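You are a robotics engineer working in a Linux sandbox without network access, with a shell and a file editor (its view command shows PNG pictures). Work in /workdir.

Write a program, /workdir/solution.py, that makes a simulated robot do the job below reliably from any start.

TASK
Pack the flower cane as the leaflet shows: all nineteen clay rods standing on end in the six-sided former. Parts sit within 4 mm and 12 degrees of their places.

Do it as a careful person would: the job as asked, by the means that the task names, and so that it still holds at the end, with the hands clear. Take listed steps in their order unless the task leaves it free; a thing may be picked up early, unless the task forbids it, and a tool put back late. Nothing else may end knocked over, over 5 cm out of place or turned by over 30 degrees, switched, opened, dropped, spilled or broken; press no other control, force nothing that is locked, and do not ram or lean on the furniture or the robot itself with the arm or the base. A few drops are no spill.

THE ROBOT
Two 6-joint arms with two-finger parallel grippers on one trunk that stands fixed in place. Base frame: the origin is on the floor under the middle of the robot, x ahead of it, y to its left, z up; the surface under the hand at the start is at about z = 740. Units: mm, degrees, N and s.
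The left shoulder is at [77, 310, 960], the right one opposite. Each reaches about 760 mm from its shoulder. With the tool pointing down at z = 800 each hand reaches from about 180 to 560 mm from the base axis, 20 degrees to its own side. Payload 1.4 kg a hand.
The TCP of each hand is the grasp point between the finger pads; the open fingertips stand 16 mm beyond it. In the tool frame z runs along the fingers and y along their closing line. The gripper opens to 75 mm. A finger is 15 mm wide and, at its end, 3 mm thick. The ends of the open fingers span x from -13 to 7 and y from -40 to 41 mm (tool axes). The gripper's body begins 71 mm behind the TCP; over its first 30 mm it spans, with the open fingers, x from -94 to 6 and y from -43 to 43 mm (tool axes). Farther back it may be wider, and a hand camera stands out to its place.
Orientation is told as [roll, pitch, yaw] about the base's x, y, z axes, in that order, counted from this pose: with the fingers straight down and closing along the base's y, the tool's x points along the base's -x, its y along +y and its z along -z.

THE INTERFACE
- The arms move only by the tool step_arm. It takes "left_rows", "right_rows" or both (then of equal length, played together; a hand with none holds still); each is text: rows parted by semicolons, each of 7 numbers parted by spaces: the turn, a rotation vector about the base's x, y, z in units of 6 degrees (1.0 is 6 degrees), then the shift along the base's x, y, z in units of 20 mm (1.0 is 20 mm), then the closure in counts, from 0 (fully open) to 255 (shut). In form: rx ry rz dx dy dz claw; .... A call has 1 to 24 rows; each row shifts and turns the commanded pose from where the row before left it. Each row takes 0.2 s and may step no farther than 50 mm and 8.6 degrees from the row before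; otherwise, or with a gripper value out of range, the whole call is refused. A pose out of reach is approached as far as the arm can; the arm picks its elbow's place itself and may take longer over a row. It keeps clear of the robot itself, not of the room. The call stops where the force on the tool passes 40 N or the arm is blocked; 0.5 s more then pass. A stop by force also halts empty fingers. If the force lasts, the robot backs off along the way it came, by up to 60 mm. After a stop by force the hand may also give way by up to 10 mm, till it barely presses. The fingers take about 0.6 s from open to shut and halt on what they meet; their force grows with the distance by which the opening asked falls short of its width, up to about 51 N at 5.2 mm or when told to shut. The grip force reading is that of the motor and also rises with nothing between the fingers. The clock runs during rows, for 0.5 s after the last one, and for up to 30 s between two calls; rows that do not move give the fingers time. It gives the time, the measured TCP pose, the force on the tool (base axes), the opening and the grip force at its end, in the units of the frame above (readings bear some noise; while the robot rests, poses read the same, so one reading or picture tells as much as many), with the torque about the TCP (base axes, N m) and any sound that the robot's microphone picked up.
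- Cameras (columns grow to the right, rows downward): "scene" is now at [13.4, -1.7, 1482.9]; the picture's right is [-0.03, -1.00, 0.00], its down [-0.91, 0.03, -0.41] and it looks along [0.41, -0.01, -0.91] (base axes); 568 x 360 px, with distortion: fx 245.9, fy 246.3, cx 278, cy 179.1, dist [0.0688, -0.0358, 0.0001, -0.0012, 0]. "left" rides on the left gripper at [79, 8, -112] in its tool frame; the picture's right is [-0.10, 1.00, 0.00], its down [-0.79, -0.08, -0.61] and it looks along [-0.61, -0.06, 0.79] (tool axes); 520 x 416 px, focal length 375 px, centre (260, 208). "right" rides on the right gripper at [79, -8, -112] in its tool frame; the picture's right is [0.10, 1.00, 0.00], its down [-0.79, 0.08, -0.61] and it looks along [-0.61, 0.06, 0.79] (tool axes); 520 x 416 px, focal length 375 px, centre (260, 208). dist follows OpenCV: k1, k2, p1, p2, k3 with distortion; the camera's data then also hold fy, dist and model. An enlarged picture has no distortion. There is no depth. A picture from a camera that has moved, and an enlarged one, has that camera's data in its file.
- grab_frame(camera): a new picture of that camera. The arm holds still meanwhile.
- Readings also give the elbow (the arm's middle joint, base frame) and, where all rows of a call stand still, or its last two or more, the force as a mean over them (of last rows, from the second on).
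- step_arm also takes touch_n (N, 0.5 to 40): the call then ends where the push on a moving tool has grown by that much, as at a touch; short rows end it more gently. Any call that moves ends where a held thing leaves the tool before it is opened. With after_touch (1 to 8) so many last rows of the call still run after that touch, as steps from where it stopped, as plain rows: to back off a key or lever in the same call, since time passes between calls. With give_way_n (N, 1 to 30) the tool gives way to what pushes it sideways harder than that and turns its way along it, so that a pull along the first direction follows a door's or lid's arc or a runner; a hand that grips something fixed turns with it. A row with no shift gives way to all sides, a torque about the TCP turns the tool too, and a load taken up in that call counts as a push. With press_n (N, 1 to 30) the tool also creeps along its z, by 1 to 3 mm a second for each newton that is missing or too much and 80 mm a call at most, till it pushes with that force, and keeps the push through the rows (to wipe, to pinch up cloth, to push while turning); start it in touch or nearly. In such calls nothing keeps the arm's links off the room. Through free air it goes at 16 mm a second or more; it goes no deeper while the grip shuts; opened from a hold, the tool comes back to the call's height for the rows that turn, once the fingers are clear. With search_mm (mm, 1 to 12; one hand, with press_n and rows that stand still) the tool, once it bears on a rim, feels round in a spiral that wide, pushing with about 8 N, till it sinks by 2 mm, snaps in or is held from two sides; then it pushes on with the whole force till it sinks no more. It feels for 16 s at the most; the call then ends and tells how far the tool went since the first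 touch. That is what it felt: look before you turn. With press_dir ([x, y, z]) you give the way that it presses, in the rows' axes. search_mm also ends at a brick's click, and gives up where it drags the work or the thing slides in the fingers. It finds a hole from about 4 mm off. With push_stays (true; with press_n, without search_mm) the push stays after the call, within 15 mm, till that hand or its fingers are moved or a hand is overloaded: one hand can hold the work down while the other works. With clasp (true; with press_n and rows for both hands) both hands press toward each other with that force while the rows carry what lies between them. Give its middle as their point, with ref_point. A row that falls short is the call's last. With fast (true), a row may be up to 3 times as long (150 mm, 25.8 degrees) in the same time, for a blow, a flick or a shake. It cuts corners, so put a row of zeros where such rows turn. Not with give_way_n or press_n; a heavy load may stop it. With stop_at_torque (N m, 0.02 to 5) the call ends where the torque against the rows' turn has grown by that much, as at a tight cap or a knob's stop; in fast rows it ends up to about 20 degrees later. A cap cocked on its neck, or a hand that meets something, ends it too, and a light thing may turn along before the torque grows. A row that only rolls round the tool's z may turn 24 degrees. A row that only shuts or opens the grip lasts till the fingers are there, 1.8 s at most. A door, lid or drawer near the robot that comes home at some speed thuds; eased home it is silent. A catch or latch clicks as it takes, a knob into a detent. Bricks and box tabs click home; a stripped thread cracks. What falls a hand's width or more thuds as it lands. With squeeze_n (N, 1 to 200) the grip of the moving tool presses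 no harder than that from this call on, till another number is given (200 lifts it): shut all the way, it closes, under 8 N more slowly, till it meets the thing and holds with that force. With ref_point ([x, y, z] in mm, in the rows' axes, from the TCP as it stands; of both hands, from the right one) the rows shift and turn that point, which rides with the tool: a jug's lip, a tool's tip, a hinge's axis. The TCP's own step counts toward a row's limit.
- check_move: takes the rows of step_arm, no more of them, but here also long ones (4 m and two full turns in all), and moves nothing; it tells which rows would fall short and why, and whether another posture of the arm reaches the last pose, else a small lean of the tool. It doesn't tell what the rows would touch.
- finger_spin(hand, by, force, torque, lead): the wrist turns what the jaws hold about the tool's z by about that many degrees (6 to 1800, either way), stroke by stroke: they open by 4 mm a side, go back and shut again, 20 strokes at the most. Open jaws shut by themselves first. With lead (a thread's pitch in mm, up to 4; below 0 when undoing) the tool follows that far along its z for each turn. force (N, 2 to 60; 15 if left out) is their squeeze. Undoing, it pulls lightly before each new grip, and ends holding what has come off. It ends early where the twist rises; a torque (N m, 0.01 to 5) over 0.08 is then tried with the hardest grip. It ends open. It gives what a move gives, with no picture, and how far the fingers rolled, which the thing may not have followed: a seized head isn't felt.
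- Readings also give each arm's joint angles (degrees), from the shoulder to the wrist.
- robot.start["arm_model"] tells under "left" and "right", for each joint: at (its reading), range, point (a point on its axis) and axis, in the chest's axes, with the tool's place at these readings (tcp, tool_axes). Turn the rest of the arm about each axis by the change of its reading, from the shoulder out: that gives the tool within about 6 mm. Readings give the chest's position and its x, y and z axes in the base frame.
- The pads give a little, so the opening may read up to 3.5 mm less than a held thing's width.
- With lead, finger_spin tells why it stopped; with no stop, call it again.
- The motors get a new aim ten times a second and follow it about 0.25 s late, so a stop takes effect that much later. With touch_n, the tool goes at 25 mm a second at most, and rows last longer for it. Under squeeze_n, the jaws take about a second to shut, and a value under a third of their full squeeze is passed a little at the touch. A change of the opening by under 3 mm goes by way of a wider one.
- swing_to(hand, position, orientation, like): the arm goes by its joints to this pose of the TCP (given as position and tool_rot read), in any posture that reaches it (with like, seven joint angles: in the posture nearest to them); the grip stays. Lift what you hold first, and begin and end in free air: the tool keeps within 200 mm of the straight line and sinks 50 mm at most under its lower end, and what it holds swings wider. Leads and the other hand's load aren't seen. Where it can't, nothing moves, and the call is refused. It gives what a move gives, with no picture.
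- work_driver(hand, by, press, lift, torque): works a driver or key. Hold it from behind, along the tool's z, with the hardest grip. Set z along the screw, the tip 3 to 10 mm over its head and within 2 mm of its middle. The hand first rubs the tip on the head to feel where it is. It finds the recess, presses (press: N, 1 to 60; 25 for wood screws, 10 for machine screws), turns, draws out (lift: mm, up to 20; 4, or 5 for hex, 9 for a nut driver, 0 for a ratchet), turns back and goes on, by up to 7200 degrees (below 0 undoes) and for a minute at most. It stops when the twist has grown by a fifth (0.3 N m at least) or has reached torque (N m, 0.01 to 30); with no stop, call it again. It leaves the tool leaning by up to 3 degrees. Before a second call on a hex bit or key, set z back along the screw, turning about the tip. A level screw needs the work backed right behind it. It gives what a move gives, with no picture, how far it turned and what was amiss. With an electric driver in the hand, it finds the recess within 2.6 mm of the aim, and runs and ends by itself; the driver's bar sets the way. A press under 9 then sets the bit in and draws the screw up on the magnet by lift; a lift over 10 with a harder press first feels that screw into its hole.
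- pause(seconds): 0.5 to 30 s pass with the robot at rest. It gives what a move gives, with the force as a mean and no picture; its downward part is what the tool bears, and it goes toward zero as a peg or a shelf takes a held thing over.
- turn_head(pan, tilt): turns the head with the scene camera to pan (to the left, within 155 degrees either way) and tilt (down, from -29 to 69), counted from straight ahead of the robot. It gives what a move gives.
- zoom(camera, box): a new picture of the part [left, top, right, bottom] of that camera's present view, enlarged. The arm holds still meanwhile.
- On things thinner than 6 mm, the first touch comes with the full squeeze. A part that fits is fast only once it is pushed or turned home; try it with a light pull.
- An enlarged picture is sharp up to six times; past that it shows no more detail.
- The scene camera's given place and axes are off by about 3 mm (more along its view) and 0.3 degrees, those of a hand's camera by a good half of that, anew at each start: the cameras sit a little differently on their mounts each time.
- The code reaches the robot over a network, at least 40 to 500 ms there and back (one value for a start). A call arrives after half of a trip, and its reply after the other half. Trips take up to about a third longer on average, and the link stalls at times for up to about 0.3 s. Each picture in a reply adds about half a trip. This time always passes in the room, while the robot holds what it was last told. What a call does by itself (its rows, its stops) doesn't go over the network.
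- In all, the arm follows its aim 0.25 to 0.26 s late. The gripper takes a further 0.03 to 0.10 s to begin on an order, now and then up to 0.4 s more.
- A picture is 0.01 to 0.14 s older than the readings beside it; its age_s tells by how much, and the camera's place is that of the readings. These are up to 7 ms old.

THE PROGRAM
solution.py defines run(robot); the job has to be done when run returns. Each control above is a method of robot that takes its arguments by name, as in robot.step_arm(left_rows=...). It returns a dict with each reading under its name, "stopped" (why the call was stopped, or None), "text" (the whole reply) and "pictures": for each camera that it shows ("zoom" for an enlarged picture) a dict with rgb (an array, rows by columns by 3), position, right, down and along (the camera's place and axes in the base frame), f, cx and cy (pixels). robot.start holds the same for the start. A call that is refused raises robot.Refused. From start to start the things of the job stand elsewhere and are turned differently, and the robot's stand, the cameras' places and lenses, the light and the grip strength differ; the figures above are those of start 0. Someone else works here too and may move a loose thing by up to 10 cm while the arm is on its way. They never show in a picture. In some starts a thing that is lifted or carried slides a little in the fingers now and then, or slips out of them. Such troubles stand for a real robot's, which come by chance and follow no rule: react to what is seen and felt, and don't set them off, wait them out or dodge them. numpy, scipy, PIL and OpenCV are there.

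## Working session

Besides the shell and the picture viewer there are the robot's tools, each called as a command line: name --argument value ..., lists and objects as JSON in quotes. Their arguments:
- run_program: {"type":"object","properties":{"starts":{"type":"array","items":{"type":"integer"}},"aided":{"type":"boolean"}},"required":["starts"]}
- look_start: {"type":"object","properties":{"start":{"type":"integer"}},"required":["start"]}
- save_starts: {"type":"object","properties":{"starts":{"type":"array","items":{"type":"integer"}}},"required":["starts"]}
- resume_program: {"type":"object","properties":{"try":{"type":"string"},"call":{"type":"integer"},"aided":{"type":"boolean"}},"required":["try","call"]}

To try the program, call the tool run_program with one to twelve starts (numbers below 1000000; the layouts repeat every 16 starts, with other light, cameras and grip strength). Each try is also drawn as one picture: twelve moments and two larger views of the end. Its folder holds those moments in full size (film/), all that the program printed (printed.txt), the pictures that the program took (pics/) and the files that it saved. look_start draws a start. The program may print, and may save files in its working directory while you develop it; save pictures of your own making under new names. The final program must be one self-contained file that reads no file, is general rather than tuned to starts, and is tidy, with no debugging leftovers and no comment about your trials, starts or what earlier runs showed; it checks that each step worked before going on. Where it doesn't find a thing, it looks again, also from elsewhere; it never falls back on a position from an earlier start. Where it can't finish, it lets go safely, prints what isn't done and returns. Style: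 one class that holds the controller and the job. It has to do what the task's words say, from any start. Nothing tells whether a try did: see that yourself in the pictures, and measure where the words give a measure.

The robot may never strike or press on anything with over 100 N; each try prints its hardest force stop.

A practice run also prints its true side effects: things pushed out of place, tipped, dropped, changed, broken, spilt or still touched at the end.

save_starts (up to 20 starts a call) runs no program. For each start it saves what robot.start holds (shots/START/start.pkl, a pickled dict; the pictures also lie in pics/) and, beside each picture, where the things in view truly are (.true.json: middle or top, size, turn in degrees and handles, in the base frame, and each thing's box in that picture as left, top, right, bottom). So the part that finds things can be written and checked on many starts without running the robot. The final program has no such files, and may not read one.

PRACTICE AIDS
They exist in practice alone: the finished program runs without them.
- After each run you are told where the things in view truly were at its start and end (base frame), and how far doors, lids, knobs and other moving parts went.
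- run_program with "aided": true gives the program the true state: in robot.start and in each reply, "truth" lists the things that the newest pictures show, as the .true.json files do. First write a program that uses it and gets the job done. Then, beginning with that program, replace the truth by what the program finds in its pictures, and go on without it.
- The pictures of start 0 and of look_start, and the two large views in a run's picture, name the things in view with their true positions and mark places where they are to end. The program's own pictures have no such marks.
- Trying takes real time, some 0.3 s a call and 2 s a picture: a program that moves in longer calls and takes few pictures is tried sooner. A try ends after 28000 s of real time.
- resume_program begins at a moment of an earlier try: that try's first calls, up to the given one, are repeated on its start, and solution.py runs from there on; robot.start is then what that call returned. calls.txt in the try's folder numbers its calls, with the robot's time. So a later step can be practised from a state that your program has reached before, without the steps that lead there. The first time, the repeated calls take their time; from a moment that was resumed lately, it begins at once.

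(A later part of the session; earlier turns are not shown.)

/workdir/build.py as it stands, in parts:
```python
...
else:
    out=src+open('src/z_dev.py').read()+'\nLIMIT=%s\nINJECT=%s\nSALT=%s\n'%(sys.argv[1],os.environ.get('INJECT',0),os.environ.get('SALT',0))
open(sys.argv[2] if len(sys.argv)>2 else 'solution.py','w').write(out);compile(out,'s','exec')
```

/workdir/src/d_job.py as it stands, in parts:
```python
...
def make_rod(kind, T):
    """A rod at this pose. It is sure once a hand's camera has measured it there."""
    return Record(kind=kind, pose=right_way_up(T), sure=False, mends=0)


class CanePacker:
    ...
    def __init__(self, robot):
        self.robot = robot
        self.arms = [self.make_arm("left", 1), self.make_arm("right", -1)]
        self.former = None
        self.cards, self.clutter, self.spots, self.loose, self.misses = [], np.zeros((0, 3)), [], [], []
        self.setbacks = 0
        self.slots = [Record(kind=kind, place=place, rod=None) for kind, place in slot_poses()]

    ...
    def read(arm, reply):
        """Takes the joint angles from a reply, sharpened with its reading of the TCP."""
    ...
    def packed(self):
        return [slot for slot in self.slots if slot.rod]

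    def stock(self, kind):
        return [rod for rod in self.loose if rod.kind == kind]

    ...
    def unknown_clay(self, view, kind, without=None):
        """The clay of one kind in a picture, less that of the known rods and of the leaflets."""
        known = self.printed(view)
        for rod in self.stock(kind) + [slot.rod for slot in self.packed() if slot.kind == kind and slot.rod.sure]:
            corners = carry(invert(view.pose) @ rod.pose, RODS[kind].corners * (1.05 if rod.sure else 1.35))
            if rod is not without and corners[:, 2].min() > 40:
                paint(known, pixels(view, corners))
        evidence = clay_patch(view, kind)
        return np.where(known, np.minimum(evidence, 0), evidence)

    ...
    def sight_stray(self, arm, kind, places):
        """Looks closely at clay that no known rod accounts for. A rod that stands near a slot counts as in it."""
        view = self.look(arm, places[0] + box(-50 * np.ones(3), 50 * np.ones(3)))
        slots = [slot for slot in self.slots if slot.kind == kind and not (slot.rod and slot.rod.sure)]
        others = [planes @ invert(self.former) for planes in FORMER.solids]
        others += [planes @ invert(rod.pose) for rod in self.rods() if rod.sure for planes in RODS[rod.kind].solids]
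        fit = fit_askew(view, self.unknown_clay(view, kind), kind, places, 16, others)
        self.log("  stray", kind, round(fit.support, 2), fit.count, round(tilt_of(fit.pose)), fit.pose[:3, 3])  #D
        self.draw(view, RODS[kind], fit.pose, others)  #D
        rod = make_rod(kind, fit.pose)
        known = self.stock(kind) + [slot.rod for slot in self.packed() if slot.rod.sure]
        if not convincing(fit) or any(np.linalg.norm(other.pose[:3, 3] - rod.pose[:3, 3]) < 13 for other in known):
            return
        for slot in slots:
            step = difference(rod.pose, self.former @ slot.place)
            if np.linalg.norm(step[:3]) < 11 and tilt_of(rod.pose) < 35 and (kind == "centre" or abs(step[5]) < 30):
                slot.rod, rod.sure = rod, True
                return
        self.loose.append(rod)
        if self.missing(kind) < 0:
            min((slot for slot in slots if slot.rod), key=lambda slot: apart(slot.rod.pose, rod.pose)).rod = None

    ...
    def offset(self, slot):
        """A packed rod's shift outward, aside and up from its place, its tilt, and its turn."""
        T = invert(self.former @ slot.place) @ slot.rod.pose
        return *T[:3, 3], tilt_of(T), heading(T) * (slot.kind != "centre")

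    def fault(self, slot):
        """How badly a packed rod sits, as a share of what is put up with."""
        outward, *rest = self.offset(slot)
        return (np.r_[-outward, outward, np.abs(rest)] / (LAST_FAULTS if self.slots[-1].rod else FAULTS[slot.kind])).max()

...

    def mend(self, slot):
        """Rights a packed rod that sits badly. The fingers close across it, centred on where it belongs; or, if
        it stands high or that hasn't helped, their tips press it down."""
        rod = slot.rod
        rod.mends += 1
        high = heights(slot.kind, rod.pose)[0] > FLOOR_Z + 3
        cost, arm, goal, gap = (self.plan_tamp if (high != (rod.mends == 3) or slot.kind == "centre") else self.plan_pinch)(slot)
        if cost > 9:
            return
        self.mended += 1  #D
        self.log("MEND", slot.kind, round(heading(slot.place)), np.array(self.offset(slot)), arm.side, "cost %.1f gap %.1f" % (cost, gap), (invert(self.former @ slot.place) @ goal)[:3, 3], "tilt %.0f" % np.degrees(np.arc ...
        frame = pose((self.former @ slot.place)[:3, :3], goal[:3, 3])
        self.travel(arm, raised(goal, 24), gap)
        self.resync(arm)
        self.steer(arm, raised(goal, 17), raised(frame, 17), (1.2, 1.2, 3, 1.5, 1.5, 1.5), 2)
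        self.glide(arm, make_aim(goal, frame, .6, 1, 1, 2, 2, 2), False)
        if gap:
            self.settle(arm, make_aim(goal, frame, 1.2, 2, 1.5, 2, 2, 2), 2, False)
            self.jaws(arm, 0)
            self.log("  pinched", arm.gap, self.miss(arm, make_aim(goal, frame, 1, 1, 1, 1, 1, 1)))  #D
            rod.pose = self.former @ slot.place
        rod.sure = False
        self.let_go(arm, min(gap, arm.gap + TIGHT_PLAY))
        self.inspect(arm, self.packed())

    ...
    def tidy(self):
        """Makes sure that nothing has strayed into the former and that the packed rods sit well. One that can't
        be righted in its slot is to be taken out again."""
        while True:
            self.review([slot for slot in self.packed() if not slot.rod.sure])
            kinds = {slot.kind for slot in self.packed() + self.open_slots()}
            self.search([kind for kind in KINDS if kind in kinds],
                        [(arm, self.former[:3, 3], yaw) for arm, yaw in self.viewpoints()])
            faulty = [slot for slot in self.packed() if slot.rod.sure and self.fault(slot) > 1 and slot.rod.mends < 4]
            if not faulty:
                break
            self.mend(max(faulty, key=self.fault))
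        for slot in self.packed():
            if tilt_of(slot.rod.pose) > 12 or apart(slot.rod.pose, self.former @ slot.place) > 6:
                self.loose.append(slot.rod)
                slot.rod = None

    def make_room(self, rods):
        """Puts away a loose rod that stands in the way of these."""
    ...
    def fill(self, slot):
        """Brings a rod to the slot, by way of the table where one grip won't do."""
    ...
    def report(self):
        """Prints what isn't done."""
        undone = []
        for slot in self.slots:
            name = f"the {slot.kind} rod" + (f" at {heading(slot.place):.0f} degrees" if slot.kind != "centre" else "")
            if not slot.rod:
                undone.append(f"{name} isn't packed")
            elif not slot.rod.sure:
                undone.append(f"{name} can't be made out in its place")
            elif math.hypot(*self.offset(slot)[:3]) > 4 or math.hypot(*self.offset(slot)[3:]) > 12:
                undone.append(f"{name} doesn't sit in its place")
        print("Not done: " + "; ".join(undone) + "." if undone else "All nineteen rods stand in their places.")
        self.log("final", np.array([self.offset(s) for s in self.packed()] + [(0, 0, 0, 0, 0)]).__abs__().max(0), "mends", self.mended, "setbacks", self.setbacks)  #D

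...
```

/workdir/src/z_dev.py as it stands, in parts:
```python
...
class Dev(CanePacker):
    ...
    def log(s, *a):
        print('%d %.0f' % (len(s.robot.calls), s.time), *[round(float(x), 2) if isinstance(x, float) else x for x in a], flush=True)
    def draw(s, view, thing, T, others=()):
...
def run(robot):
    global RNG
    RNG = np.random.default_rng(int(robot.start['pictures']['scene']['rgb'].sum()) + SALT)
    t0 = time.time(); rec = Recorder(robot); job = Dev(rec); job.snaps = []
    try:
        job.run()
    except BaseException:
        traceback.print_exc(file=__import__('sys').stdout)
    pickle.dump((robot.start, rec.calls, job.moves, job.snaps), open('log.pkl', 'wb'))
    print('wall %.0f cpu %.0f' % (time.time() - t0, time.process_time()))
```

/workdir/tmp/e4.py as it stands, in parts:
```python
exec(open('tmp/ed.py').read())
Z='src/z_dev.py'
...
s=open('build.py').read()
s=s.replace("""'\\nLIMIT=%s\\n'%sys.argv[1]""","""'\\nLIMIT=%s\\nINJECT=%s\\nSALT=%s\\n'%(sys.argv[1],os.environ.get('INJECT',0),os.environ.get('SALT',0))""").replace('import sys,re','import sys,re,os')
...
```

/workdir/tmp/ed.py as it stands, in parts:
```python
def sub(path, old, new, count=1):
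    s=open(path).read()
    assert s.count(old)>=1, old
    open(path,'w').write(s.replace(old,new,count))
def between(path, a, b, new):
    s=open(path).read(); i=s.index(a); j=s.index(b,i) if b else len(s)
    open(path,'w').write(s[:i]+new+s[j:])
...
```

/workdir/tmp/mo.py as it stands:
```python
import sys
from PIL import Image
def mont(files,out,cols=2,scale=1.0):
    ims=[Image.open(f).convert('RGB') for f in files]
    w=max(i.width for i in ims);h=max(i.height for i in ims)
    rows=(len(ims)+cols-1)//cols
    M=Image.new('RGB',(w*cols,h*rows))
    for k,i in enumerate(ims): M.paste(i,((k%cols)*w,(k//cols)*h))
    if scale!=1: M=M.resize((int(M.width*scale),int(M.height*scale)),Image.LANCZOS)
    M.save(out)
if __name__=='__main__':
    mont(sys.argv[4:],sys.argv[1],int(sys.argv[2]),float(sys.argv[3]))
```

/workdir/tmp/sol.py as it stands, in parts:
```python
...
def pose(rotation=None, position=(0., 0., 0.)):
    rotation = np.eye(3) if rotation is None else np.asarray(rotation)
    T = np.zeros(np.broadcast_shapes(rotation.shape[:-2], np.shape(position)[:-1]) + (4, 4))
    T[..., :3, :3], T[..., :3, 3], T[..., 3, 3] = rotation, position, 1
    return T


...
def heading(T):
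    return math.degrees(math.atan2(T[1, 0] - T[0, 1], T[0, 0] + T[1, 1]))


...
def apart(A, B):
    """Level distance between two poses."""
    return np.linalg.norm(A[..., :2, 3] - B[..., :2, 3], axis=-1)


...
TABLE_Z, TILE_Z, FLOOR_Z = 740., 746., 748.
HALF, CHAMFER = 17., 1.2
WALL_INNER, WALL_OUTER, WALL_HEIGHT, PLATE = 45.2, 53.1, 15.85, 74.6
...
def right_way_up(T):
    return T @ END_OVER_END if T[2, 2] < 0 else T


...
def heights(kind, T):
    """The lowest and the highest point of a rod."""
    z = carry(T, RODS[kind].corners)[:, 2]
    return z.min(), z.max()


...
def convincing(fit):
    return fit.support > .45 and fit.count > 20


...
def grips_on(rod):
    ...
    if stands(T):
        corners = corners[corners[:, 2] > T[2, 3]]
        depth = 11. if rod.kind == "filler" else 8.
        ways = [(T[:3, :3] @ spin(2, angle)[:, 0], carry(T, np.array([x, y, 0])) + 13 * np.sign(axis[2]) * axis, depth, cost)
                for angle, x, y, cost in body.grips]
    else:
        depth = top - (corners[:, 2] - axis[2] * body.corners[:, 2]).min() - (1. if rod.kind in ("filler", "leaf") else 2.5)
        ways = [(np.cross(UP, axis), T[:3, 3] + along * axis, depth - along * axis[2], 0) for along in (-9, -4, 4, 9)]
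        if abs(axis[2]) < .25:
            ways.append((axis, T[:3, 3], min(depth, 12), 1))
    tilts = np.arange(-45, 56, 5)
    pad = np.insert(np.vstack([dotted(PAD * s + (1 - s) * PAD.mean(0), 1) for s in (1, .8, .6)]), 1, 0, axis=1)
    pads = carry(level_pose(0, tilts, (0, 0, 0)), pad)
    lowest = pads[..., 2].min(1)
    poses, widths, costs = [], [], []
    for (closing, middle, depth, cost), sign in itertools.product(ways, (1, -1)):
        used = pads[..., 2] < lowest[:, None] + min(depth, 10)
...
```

```bash
cd /workdir && cat src/a_geo.py | sed -n 95,315p; ls runs/022_start160 | grep -E "dbg_0(36[0-5]|08[0-9]|07[0-9]|39[0-9])"
```

```text
def inset(polygon, by):
    n = normals(polygon)
    m = np.roll(n, 1, 0)
    return polygon - by * (n + m) / (1 + (n * m).sum(1))[:, None]


def bevelled(polygon, by=.53):
    along = unit(np.roll(polygon, -1, 0) - polygon)
    return np.stack([polygon - by * np.roll(along, 1, 0), polygon + by * along], 1).reshape(-1, 2)


def mirrored(half):
    half = np.array(half, float)
    other = half[::-1] * [1, -1]
    return np.vstack([half, other[other[:, 1] != 0]])


def regular(radius, count):
    return radius * spin(2, np.arange(count) * 360 / count)[:, :2, 0]


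def dotted(polygon, step):
    """Points all round a polygon."""
    return np.vstack([np.linspace(a, b, math.ceil(np.linalg.norm(b - a) / step), endpoint=False)
                      for a, b in zip(polygon, np.roll(polygon, -1, 0))])


def at_height(polygon, z):
    return np.c_[polygon, np.full(len(polygon), z)]


def prism(polygon, low, high):
    return np.vstack([at_height(polygon, low), at_height(polygon, high)])


def box(low, high):
    return np.array(list(itertools.product(*zip(low, high))), float)


def faces(corners):
    planes = ConvexHull(corners).equations
    return planes[np.unique(planes.round(3), axis=0, return_index=True)[1]]


def edge_marks(a, b, face1, face2, side, sort, step, trim=0.):
    """Points on an edge. A row holds the point, the edge's direction, the normals of its two faces,
    the direction to its outer (or brighter) side, and its sort."""
    length = np.linalg.norm(b - a)
    count = max(1, round((length - 2 * trim) / step))
    spots = length / 2 + (np.arange(count) - (count - 1) / 2) * (length - 2 * trim) / count
    return [np.r_[a + unit(b - a) * s, unit(b - a), face1, face2, side, sort] for s in spots]


def shape(marks, solids, clay=NO_CLAY, **more):
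    """A thing that can be tracked. Its marks also name their clay and the solid that they lie on."""
    tags = np.tile([clay, -1 if clay == NO_CLAY else 0], (len(marks), 1))
    return Record(marks=np.c_[np.array(marks), tags], solids=solids, **more)


def former_shape():
    inner, outer = (regular(a / math.cos(math.pi / 6), 6) for a in (WALL_INNER, WALL_OUTER))
    h, c = WALL_HEIGHT, 1.5
    marks, solids = [], []
    for i in range(6):
        ends = [i, (i + 1) % 6]
        wall = np.vstack([outer[ends], inner[ends[::-1]]])
        solids.append(faces(np.vstack([prism(wall, 0, h - c), at_height(inset(wall, c), h)])))
        for ring, sign in ((outer, 1), (inner, -1)):
            n = sign * spin(2, 60 * i + 30)[:, 0]
            a, b = at_height(ring[ends], 0)
            slope, low, top = unit(n + UP), UP * (h - c), UP * h - n * c
            marks += edge_marks(a, b, n, -UP, n, OUTLINE, 2.5, 2)
            marks += edge_marks(a + low, b + low, n, slope, n, CREASE, 2.5, 2)
            marks += edge_marks(a + top, b + top, slope, UP, n, OUTLINE, 2.5, 3)
    w = PLATE - .3
    for R in spin(2, np.arange(4) * 90):
        marks += edge_marks(R @ [w, -w, -.3], R @ [w, w, -.3], R[:, 0], UP, R[:, 0], OUTLINE, 3, 4)
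    return shape(marks, solids, skin=at_height(np.vstack([dotted(inner, 5), dotted(outer, 5)]), h))


def rod_shape(kind, section, grips, rests, lines=(), rings=()):
    """A rod about its middle, with +x outward in the cane. Lines (ends, half width) are dark, and rings
    (middle, radius, +1 if bright inside) are printed on both ends. A grip is (closing direction, x, y,
    cost); a rest is the direction of a side that the rod can lie on."""
    waist, cap = section, inset(section, CHAMFER)
    if len(section) < 12:
        waist, cap = bevelled(waist), bevelled(cap)
    n = at_height(normals(waist), 0)
    marks = []
    for i, corner in enumerate(at_height(waist, 0)):
        reach = UP * (HALF - CHAMFER)
        marks += edge_marks(corner - reach, corner + reach, n[i - 1], n[i], n[i - 1] + n[i], OUTLINE, 1.8, .5)
    for end in (UP, -UP):
        low, top = at_height(waist, end[2] * (HALF - CHAMFER)), at_height(cap, end[2] * HALF)
        for i in range(len(waist)):
            j, slope = (i + 1) % len(waist), unit(n[i] + end)
            if np.linalg.norm(low[j] - low[i]) > 1.5:
                marks += edge_marks(low[i], low[j], n[i], slope, n[i] + slope, OUTLINE, 1.8, .3)
                marks += edge_marks(top[i], top[j], slope, end, slope + end, OUTLINE, 1.8, .3)
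        for x0, y0, x1, y1, width in lines:
            for flip in (1, -1) if y1 else (1,):
                a, b = at_height([(x0, flip * y0), (x1, flip * y1)], end[2] * HALF)
                for side in np.outer((1, -1), np.cross(UP, unit(b - a))):
                    marks += edge_marks(a + side * width, b + side * width, end, end, side, PRINT, 1.8)
        for x, y, radius, bright in rings:
            for R in spin(2, np.arange(12) * 30):
                point = [x, y, 0] + end * HALF + radius * R[:, 0]
                marks.append(np.r_[point, R[:, 1], end, end, -bright * R[:, 0], PRINT])
    corners = np.vstack([prism(waist, CHAMFER - HALF, HALF - CHAMFER), prism(cap, -HALF, HALF)])
    skin = np.vstack([at_height(dotted(waist, 4), z) for z in (-HALF, -6, 6, HALF)] + [prism(.4 * section, -HALF, HALF)])
    return shape(marks, [faces(prism(section, -HALF, HALF))], KINDS.index(kind),
                 section=waist, corners=corners, skin=skin, grips=grips, rests=rests)


FORMER = former_shape()
RODS = {
    "filler": rod_shape(
        "filler", mirrored([(7.21, 22.72), (-7.21, 6.39)]),
        grips=[(0, 0, 0, 0), (90, 6.8, 0, 3)], rests=[0, 180, 138.6, -138.6],
        rings=[(3.14, 9.05, 2.04, 1), (3.14, -9.05, 2.04, 1), (-2.01, 0, 2.04, 1)]),
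    "leaf": rod_shape(
        "leaf", mirrored([(13.47, 1.954), (-7.56, 9.02), (-13.47, 0)]),
        grips=[(0, 0, 0, 0), (71.4, -4, -.8, .3), (-71.4, -4, .8, .3)], rests=[71.4, -71.4, 146.8, -146.8],
        lines=[(-9, 0, 10.5, 0, .42)] + [(5.389 * k - 9.97, 1.2, 5.389 * k - 10.755 + .655 * y, y, .337)
                                         for k, y in enumerate((6, 4.8, 3.4, 2.1))]),
    "petal": rod_shape(
        "petal", mirrored([(9.63, 6.31), (0.01, 11.15), (-9.63, 5.59)]),
        grips=[(0, 0, 0, 0), (61.6, 0, .2, .3), (-61.6, 0, -.2, .3)], rests=[0, 180, 63.3, -63.3, 120, -120],
        lines=[(-6.87, 0, 3.6, 0, .28), (-6.87, 1.7, 2.13, 3.05, .28), (-6.87, 3.5, .43, 6.08, .28)]),
    "centre": rod_shape(
        "centre", regular(9.66, 24),
        grips=[(a, 0, 0, 0) for a in range(0, 180, 15)], rests=[0],
        rings=[(0, 0, 2.65, -1), (0, 0, 5.37, 1), (0, 0, 7.27, -1)]),
}
END_OVER_END = pose(spin(0, 180))


def joined(parts):
    """One rigid shape from (shape, pose) pairs."""
    marks, solids = [], []
    for part, T in parts:
        m = part.marks.copy()
        m[:, :15] = (m[:, :15].reshape(-1, 3) @ T[:3, :3].T).reshape(-1, 15)
        m[:, :3] += T[:3, 3]
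        m[m[:, 17] >= 0, 17] += len(solids)
        marks.append(m)
        solids += [planes @ invert(T) for planes in part.solids]
    return Record(marks=np.vstack(marks), solids=solids)


def resting(kind, side, yaw, x, y, ground):
    """The pose of a rod that stands on end (side is None) or lies on the side in that direction."""
    R = spin(2, yaw) if side is None else spin(2, yaw) @ spin(1, 90) @ spin(2, -side)
    return pose(R, (x, y, ground - (RODS[kind].corners @ R[2]).min()))


def stands(T):
    return abs(T[2, 2]) > .9


def right_way_up(T):
    return T @ END_OVER_END if T[2, 2] < 0 else T


def tilt_of(T):
    return math.degrees(math.acos(min(abs(T[2, 2]), 1)))


def heights(kind, T):
    """The lowest and the highest point of a rod."""
    z = carry(T, RODS[kind].corners)[:, 2]
    return z.min(), z.max()


# The hand: the pad's outline (x, z), and the convex pieces of a finger, the body and the camera.
PAD = np.array([(5.5, 0), (-5.5, 0), (-16.7, -13.4), (-23.3, -26), (7.4, -26)])
FINGER = [np.array([(x, y, z) for x, z in PAD for y in (0, 3.2 - .18 * z)]),
          np.vstack([box((-23.3, 0, -26), (7.4, 7.9, -26)), box((-41, 0, -58), (10, 28, -58))]),
          np.vstack([box((-41, 0, -58), (10, 28, -58)), box((-56, 0, -86), (10, 30, -86))])]
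BODY = [box((-95, -45, -116), (8, 45, -84)), box((-95, -52, -220), (25, 52, -116))]
CAMERA = box((-24, -24, -30), (24, 24, 2))


def finger_corners(gap):
    return [(piece + [0, gap / 2, 0]) * [1, sign, 1] for piece in FINGER for sign in (1, -1)]


def fingers_shape(gap):
    """The edges that the dark fingertips show to the hand's camera."""
    edges = [((5.5, 0, 0), (-5.5, 0, 0), (0, -1, 0)), ((-5.5, 0, 0), (-16.7, 0, -13.4), (0, -1, 0)),
             ((5.5, 3.1, -1), (5, 7.6, -24), (0, 1, 0)), ((5.5, 0, 0), (5.5, 1, 0), (1, 0, 1))]
    marks, facing = [], unit(np.array([1., 0, -1]))
    for sign, (a, b, side) in itertools.product((1, -1), np.array(edges, float)):
        flip, out = np.array([1, sign, 1]), np.array([0, gap / 2, 0])
        marks += edge_marks((a + out) * flip, (b + out) * flip, facing, facing, side * flip, PRINT, 1.5)
    return shape(marks, [])


def slot_poses():
    """Where each rod belongs in the former's frame, in the leaflet's order."""
    rings = (("filler", 37.5, 30, 6), ("leaf", 37.4, 0, 6), ("petal", 20.2, 30, 6), ("centre", 0, 0, 1))
    return [(kind, pose(spin(2, first + 60 * k)) @ shift(radius, 0, HALF))
            for kind, radius, first, count in rings for k in range(count)]


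def room_around(kind, T, others, offsets):
    """The free play of an upright rod at T, shifted by each offset along its own x and y, among the
    other (kind, pose) rods and the walls. All poses are in the former's frame."""
    def outline(k, P):
        return carry(P, at_height(RODS[k].section, 0))[:, :2]

    own, moves = outline(kind, T), offsets @ T[:2, :2].T
    walls = normals(regular(1, 6))
    room = (WALL_INNER - (own @ walls.T).max(0) - moves @ walls.T).min(1)
    for other in itertools.starmap(outline, others):
        sense = [np.sign(np.linalg.det([p[1] - p[0], p[2] - p[1]])) for p in (own, other)]
        axes = np.vstack([sense[0] * normals(own), -sense[1] * normals(other)])
        room = np.minimum(room, ((other @ axes.T).min(0) - (own @ axes.T).max(0) - moves @ axes.T).max(1))
    return room
dbg_0074_13.jpg
dbg_0076_14.jpg
dbg_0085_15.jpg
dbg_0085_16.jpg
dbg_0088_17.jpg
dbg_0360_66.jpg
dbg_0361_67.jpg
dbg_0362_68.jpg
dbg_0365_69.jpg
dbg_0390_76.jpg
```

```bash
cd /workdir && python tmp/mo.py tmp/m1.png 2 1 runs/022_start160/dbg_0360_66.jpg runs/022_start160/dbg_0361_67.jpg runs/022_start160/dbg_0390_76.jpg runs/022_start160/dbg_0076_14.jpg
```

```text
(no output)
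```

View /workdir/tmp/m1.png

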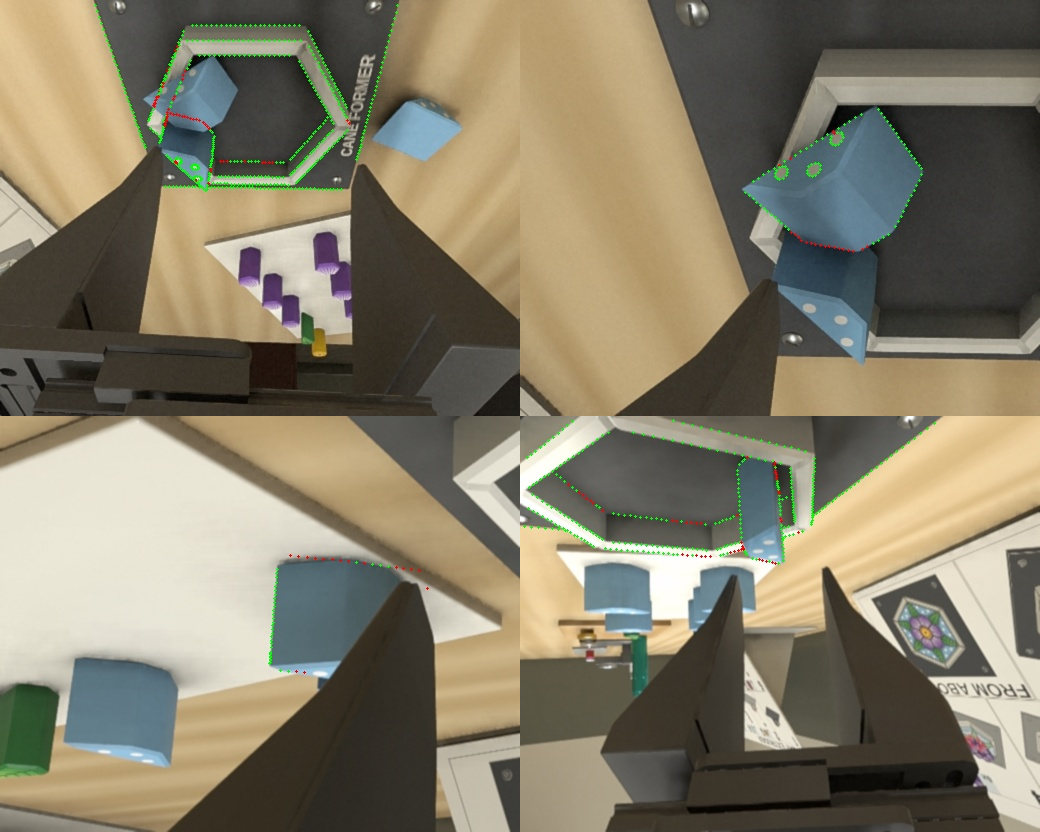

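```bash
cd /workdir && cp -r src src_022 && cat > tmp/e1.py <<'EOF'
exec(open('tmp/ed.py').read())
sub(J, '''        rod = make_rod(kind, fit.pose)
        known = self.stock(kind) + [slot.rod for slot in self.packed() if slot.rod.sure]
        if not convincing(fit) or any(np.linalg.norm(other.pose[:3, 3] - rod.pose[:3, 3]) < 13 for other in known):
            return
''', '''        rod = make_rod(kind, fit.pose)
        highest = FLOOR_Z + 2 * HALF if apart(rod.pose, self.former) < WALL_OUTER + 10 else FLOOR_Z
        if not convincing(fit) or not TABLE_Z - 9 < heights(kind, rod.pose)[0] < highest + 6:
            return
        for other in self.stock(kind) + [slot.rod for slot in self.packed() if slot.rod.sure]:
            if np.linalg.norm(other.pose[:3, 3] - rod.pose[:3, 3]) < (13 if other.sure else 20):
                if not other.sure and fit.support > .75:
                    other.pose = rod.pose
                return
''')
sub(J, '''            for rod in self.stock(kind) + [slot.rod for slot in self.packed() if slot.kind == kind and slot.rod.sure]:''' if False else '''RODS[kind].corners * (1.05 if rod.sure else 1.35))''', '''RODS[kind].corners * (1.05 if rod.sure else 1.35))''')
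sub(J, 'return Record(kind=kind, pose=right_way_up(T), sure=False, mends=0)', 'return Record(kind=kind, pose=right_way_up(T), sure=False)')
sub(J, 'Record(kind=kind, place=place, rod=None) for kind', 'Record(kind=kind, place=place, rod=None, mends=0) for kind')
between(J, '    def mend(self, slot):', '        if cost > 9:', '''    def repack(self, slot):
        """Takes a packed rod out and puts it in anew. Tells whether there was room for that."""
        plan = self.plan(slot, [slot.rod])
        if not plan or not plan.direct:
            return False
        self.log("MEND repack", slot.kind, round(heading(slot.place)), np.array(self.offset(slot)))  #D
        self.loose.append(slot.rod)
        slot.rod = None
        self.fill(slot)
        return True

    def mend(self, slot):
        """Rights a packed rod that sits badly. The fingers close across it, centred on where it belongs; or, if
        it stands high or that hasn't helped, their tips press it down."""
        rod = slot.rod
        slot.mends += 1
        high = heights(slot.kind, rod.pose)[0] > FLOOR_Z + 3
        if slot.kind in ("filler", "leaf") and slot.mends < 3 and self.repack(slot):
            return
        cost, arm, goal, gap = (self.plan_tamp if (high != (slot.mends == 3) or slot.kind == "centre") else self.plan_pinch)(slot)
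''')
sub(J, 'self.fault(slot) > 1 and slot.rod.mends < 4]', 'self.fault(slot) > 1 and slot.mends < 4]')
sub(J, '''                self.loose.append(slot.rod)
                slot.rod = None

    def make_room''', '''                self.loose.append(slot.rod)
                slot.rod, slot.mends = None, 0

    def make_room''')
between(J, '        undone = []', '        self.log("final"', '''        undone = []
        for slot in self.slots:
            if not slot.rod:
                undone.append(f"{slot.kind} not packed")
            elif not slot.rod.sure:
                undone.append(f"{slot.kind} not made out in its place")
            elif math.hypot(*self.offset(slot)[:3]) > 4 or math.hypot(*self.offset(slot)[3:]) > 12:
                undone.append(f"{slot.kind} out of its place")
        counts = [f"{undone.count(fault)} x {fault}" for fault in dict.fromkeys(undone)]
        print("Not done: " + "; ".join(counts) + "." if undone else "All nineteen rods stand in their places.")
''')
sub(K, 'if abs(axis[2]) < .25:', 'if abs(axis[2]) < .45:')
sub('src/z_dev.py', '''        print('%d %.0f' % (len(s.robot.calls), s.time), *[round(float(x), 2) if isinstance(x, float) else x for x in a], flush=True)''',
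'''        print('%d %.0f' % (len(s.robot.calls), s.time), *[round(float(x), 2) if isinstance(x, float) else x for x in a], flush=True, file=LOG)
        if str(a[0]).startswith(('final', 'MEND', 'INJ')): print(len(s.robot.calls), *a[:4], flush=True)''')
sub('src/z_dev.py', '''    global RNG
''', '''    global RNG, LOG
    LOG = open('log.txt', 'w')
''')
EOF
python tmp/e1.py; cat tmp/ed.py; cat build.py; grep -n "def obstacles" -A8 src/d_job.py; grep -n "def slot_costs" -A20 src/d_job.py | grep -n "others\|grip_costs"
```

```text
def sub(path, old, new, count=1):
    s=open(path).read()
    assert s.count(old)>=1, old
    open(path,'w').write(s.replace(old,new,count))
def between(path, a, b, new):
    s=open(path).read(); i=s.index(a); j=s.index(b,i) if b else len(s)
    open(path,'w').write(s[:i]+new+s[j:])
K='src/c_kin.py'; J='src/d_job.py'; G='src/a_geo.py'; V='src/b_vis.py'
import sys,re,os
src=''.join(open('src/%s.py'%n).read() for n in('a_geo','b_vis','c_kin','d_job'))
if sys.argv[1]=='final':
    out=''.join(l for l in src.splitlines(True) if not l.rstrip().endswith('#D'))
else:
    out=src+open('src/z_dev.py').read()+'\nLIMIT=%s\nINJECT=%s\nSALT=%s\n'%(sys.argv[1],os.environ.get('INJECT',0),os.environ.get('SALT',0))
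open(sys.argv[2] if len(sys.argv)>2 else 'solution.py','w').write(out);compile(out,'s','exec')
203:    def obstacles(self, without=None):
204-        """Points on everything that stands on the table."""
205-        points = [self.clutter] + [carry(rod.pose, RODS[rod.kind].skin)
206-                                   for rod in self.rods() if rod is not without]
207-        if self.former is not None:
208-            points.append(carry(self.former, FORMER.skin))
209-        return np.vstack(points)
210-
211-    def travel(self, arm, goal, gap=None):
3:598-        fillers leave the fingers room to go down. The others slide the last way between their neighbours, which
13:608-            others = [(s.kind, s.place) for s in self.slots if s.rod]
15:610-            costs += 9 * (np.maximum(*(room_around(slot.kind, slot.place, others, a) for a in (along, -along))) > -.3)
17:612-        return self.grip_costs(arm, poses, grips.widths, TIGHT_PLAY, None, FLOOR_Z, costs), places[best], drops
```

```bash
cd /workdir && cat > tmp/e1.py <<'EOF'
exec(open('tmp/ed.py').read())
between(J, '        plan = self.plan(slot, [slot.rod])', '    def mend(self, slot):', '''        self.log("MEND repack", slot.kind, round(heading(slot.place)), np.array(self.offset(slot)))  #D
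        rod, slot.rod = slot.rod, None
        self.loose.append(rod)
        plan = self.plan(slot, [rod])
        if plan and plan.direct:
            self.fill(slot)
            return True
        slot.rod = self.loose.pop()
        return False

''')
sub(J, '''        self.mended += 1  #D
        self.log("MEND", slot''', '''        self.log("MEND", slot''')
EOF
python tmp/e1.py; grep -n "mended" src/d_job.py; sed -i 's/, "mends", self.mended, "setbacks"/, "mends", sum(s.mends for s in self.slots), "setbacks"/' src/d_job.py; sed -i '/self.mended += 1/d' src/d_job.py; sed -i 's/print(len(s.robot.calls), \*a\[:4\], flush=True)/print(len(s.robot.calls), *a[:6], flush=True)/' src/z_dev.py; python build.py 19 && timeout 550 python tmp/t_plan.py 2>&1 | tail -20
```

```text
14:# A packed rod is mended if it is farther inward, outward, aside or up than this, or more tilted or turned.
1016:        self.log("final", np.array([self.offset(s) for s in self.packed()] + [(0, 0, 0, 0, 0)]).__abs__().max(0), "mends", self.mended, "setbacks", self.setbacks)  #D
101 5 [ 468. -161.] 19 27 23s R10 R5 R0 R0 R0>R0 R5 R0>R10 R10 L45 L50 L0>R10 R-35ly(8)>R5 R5 R0 R0 R5 R25 R30 L45
103 7 [465.   5.] 19 35 21s R25 R0>L25 R15 R0>L20 R0 L45 R35 L15 L20 R20 R-25 L-10 L20 L25 L25 L15 L20 L45ly(4)>L15 L20
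110 14 [465.  50.] 19 46 41s R30 R25 R0>L20 R0>L10 L40 R15>L0 R45 R25 R-10 L5>L15 L10>L5 L20 L0 L20 L0 L15 L5 L20 L45lyw>L45ly(4)>L0
124 12 [462. -96.] 19 27 21s R0 R15 R0>R15 R0 R15 R15 R20 R-10 L10>R20 L-20 L35 R45ly(4)>R0 R0 R10 R10 R5 R20 R25 L30
136 8 [521.  54.] 19 53 24s R40 R35 R5>L30 R35 R30>L20 R40>L20 L-20 R35 R15>L25 L25 L20 R45ly(4)>L20 L0>R40 L0>L25 L25 L25 L20 L25 L45
147 3 [561. -52.] 19 50 21s R40w R40 R20w R0>R35 R0>R30 R30 R35n R5>L40 R-20 L45 L10>R35 L10>R30 L-5>L45 R45 L10>R35 L25>R30 L45 L45 L40
160 0 [516. -98.] 19 52 25s R25w R25 R10>R25 R25 R25>R15 R25 R-20 R0n>R35 R30 R50 L10>R20 L45 L0>L45 R25 L0>R20 L5>R20 R40 R45 L40
161 1 [471. -47.] 19 49 31s L45 R0>R20 R20 R5>R10 R10 R0 R30 R-15 L-5 L0>R20 L25 R40ly(8)>R5 L5>L30 L40 L30 L35 L0>R15 L25 L25
162 2 [ 470. -103.] 19 30 20s R0 R15 R5 R0>R5 R5 R-15 R20 R-15 R10 L0>R10 L35 L40 R0 R25 R25 R30 R40 L35 L35
164 4 [508.  -4.] 19 36 22s L35 R30 R35 L30 R25 R0>R25 R50 R25 R25 L0>L25 L25 L0>R25 L0>L30 R35 L0>L25 L35 L25 L0>R25 L30
166 6 [ 465. -152.] 19 37 25s R10 R0 R0>R10 R0>R0 R10 R15 R5>R10 R15 L40 R20 L0>R10 L0>R5 R15 R20 R25 L0>R5 L10>R0 L40 L40
169 9 [ 468. -146.] 19 57 21s R0 R10 R5>R10 R15 R20>R0 R20 R10 R10 R25 L40 L45 L10>R5 R25 R30 R30 L15>R5 L30>R0 L40 L40
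170 10 [467. -49.] 19 51 25s R10>L30 R20 R20 R25>R10 R25 R30 R25 R0 L-10 R15 L30 L25 L0>L30 L0>R20 L30 L10>R10 L35 L25 L25
171 11 [ 467. -154.] 19 26 26s R0 R10 R0>R10 R5 R10>R0 R10 R0>R10 R5 R15 L45 L0>R0 L-5n>R5 R5 R5 R10 R20 R20 R25 L45ly(4)>R0
173 13 [ 512. -102.] 19 51 21s R25w R25 R10>R20 R25>R15 R25 R30 R40 L0>R35 R20 L10>R20 R35 L45 L0>L45 R30 L0>R20 R45 R35 L40 L40
175 15 [461. -54.] 19 43 22s R0>L30 R0>R20 R20 R10 R0>R10 R10 R25 R-15 L-10 R15 L30 L25 L0>L30 L5>R15 L30 L30 L35 L25 L25
```

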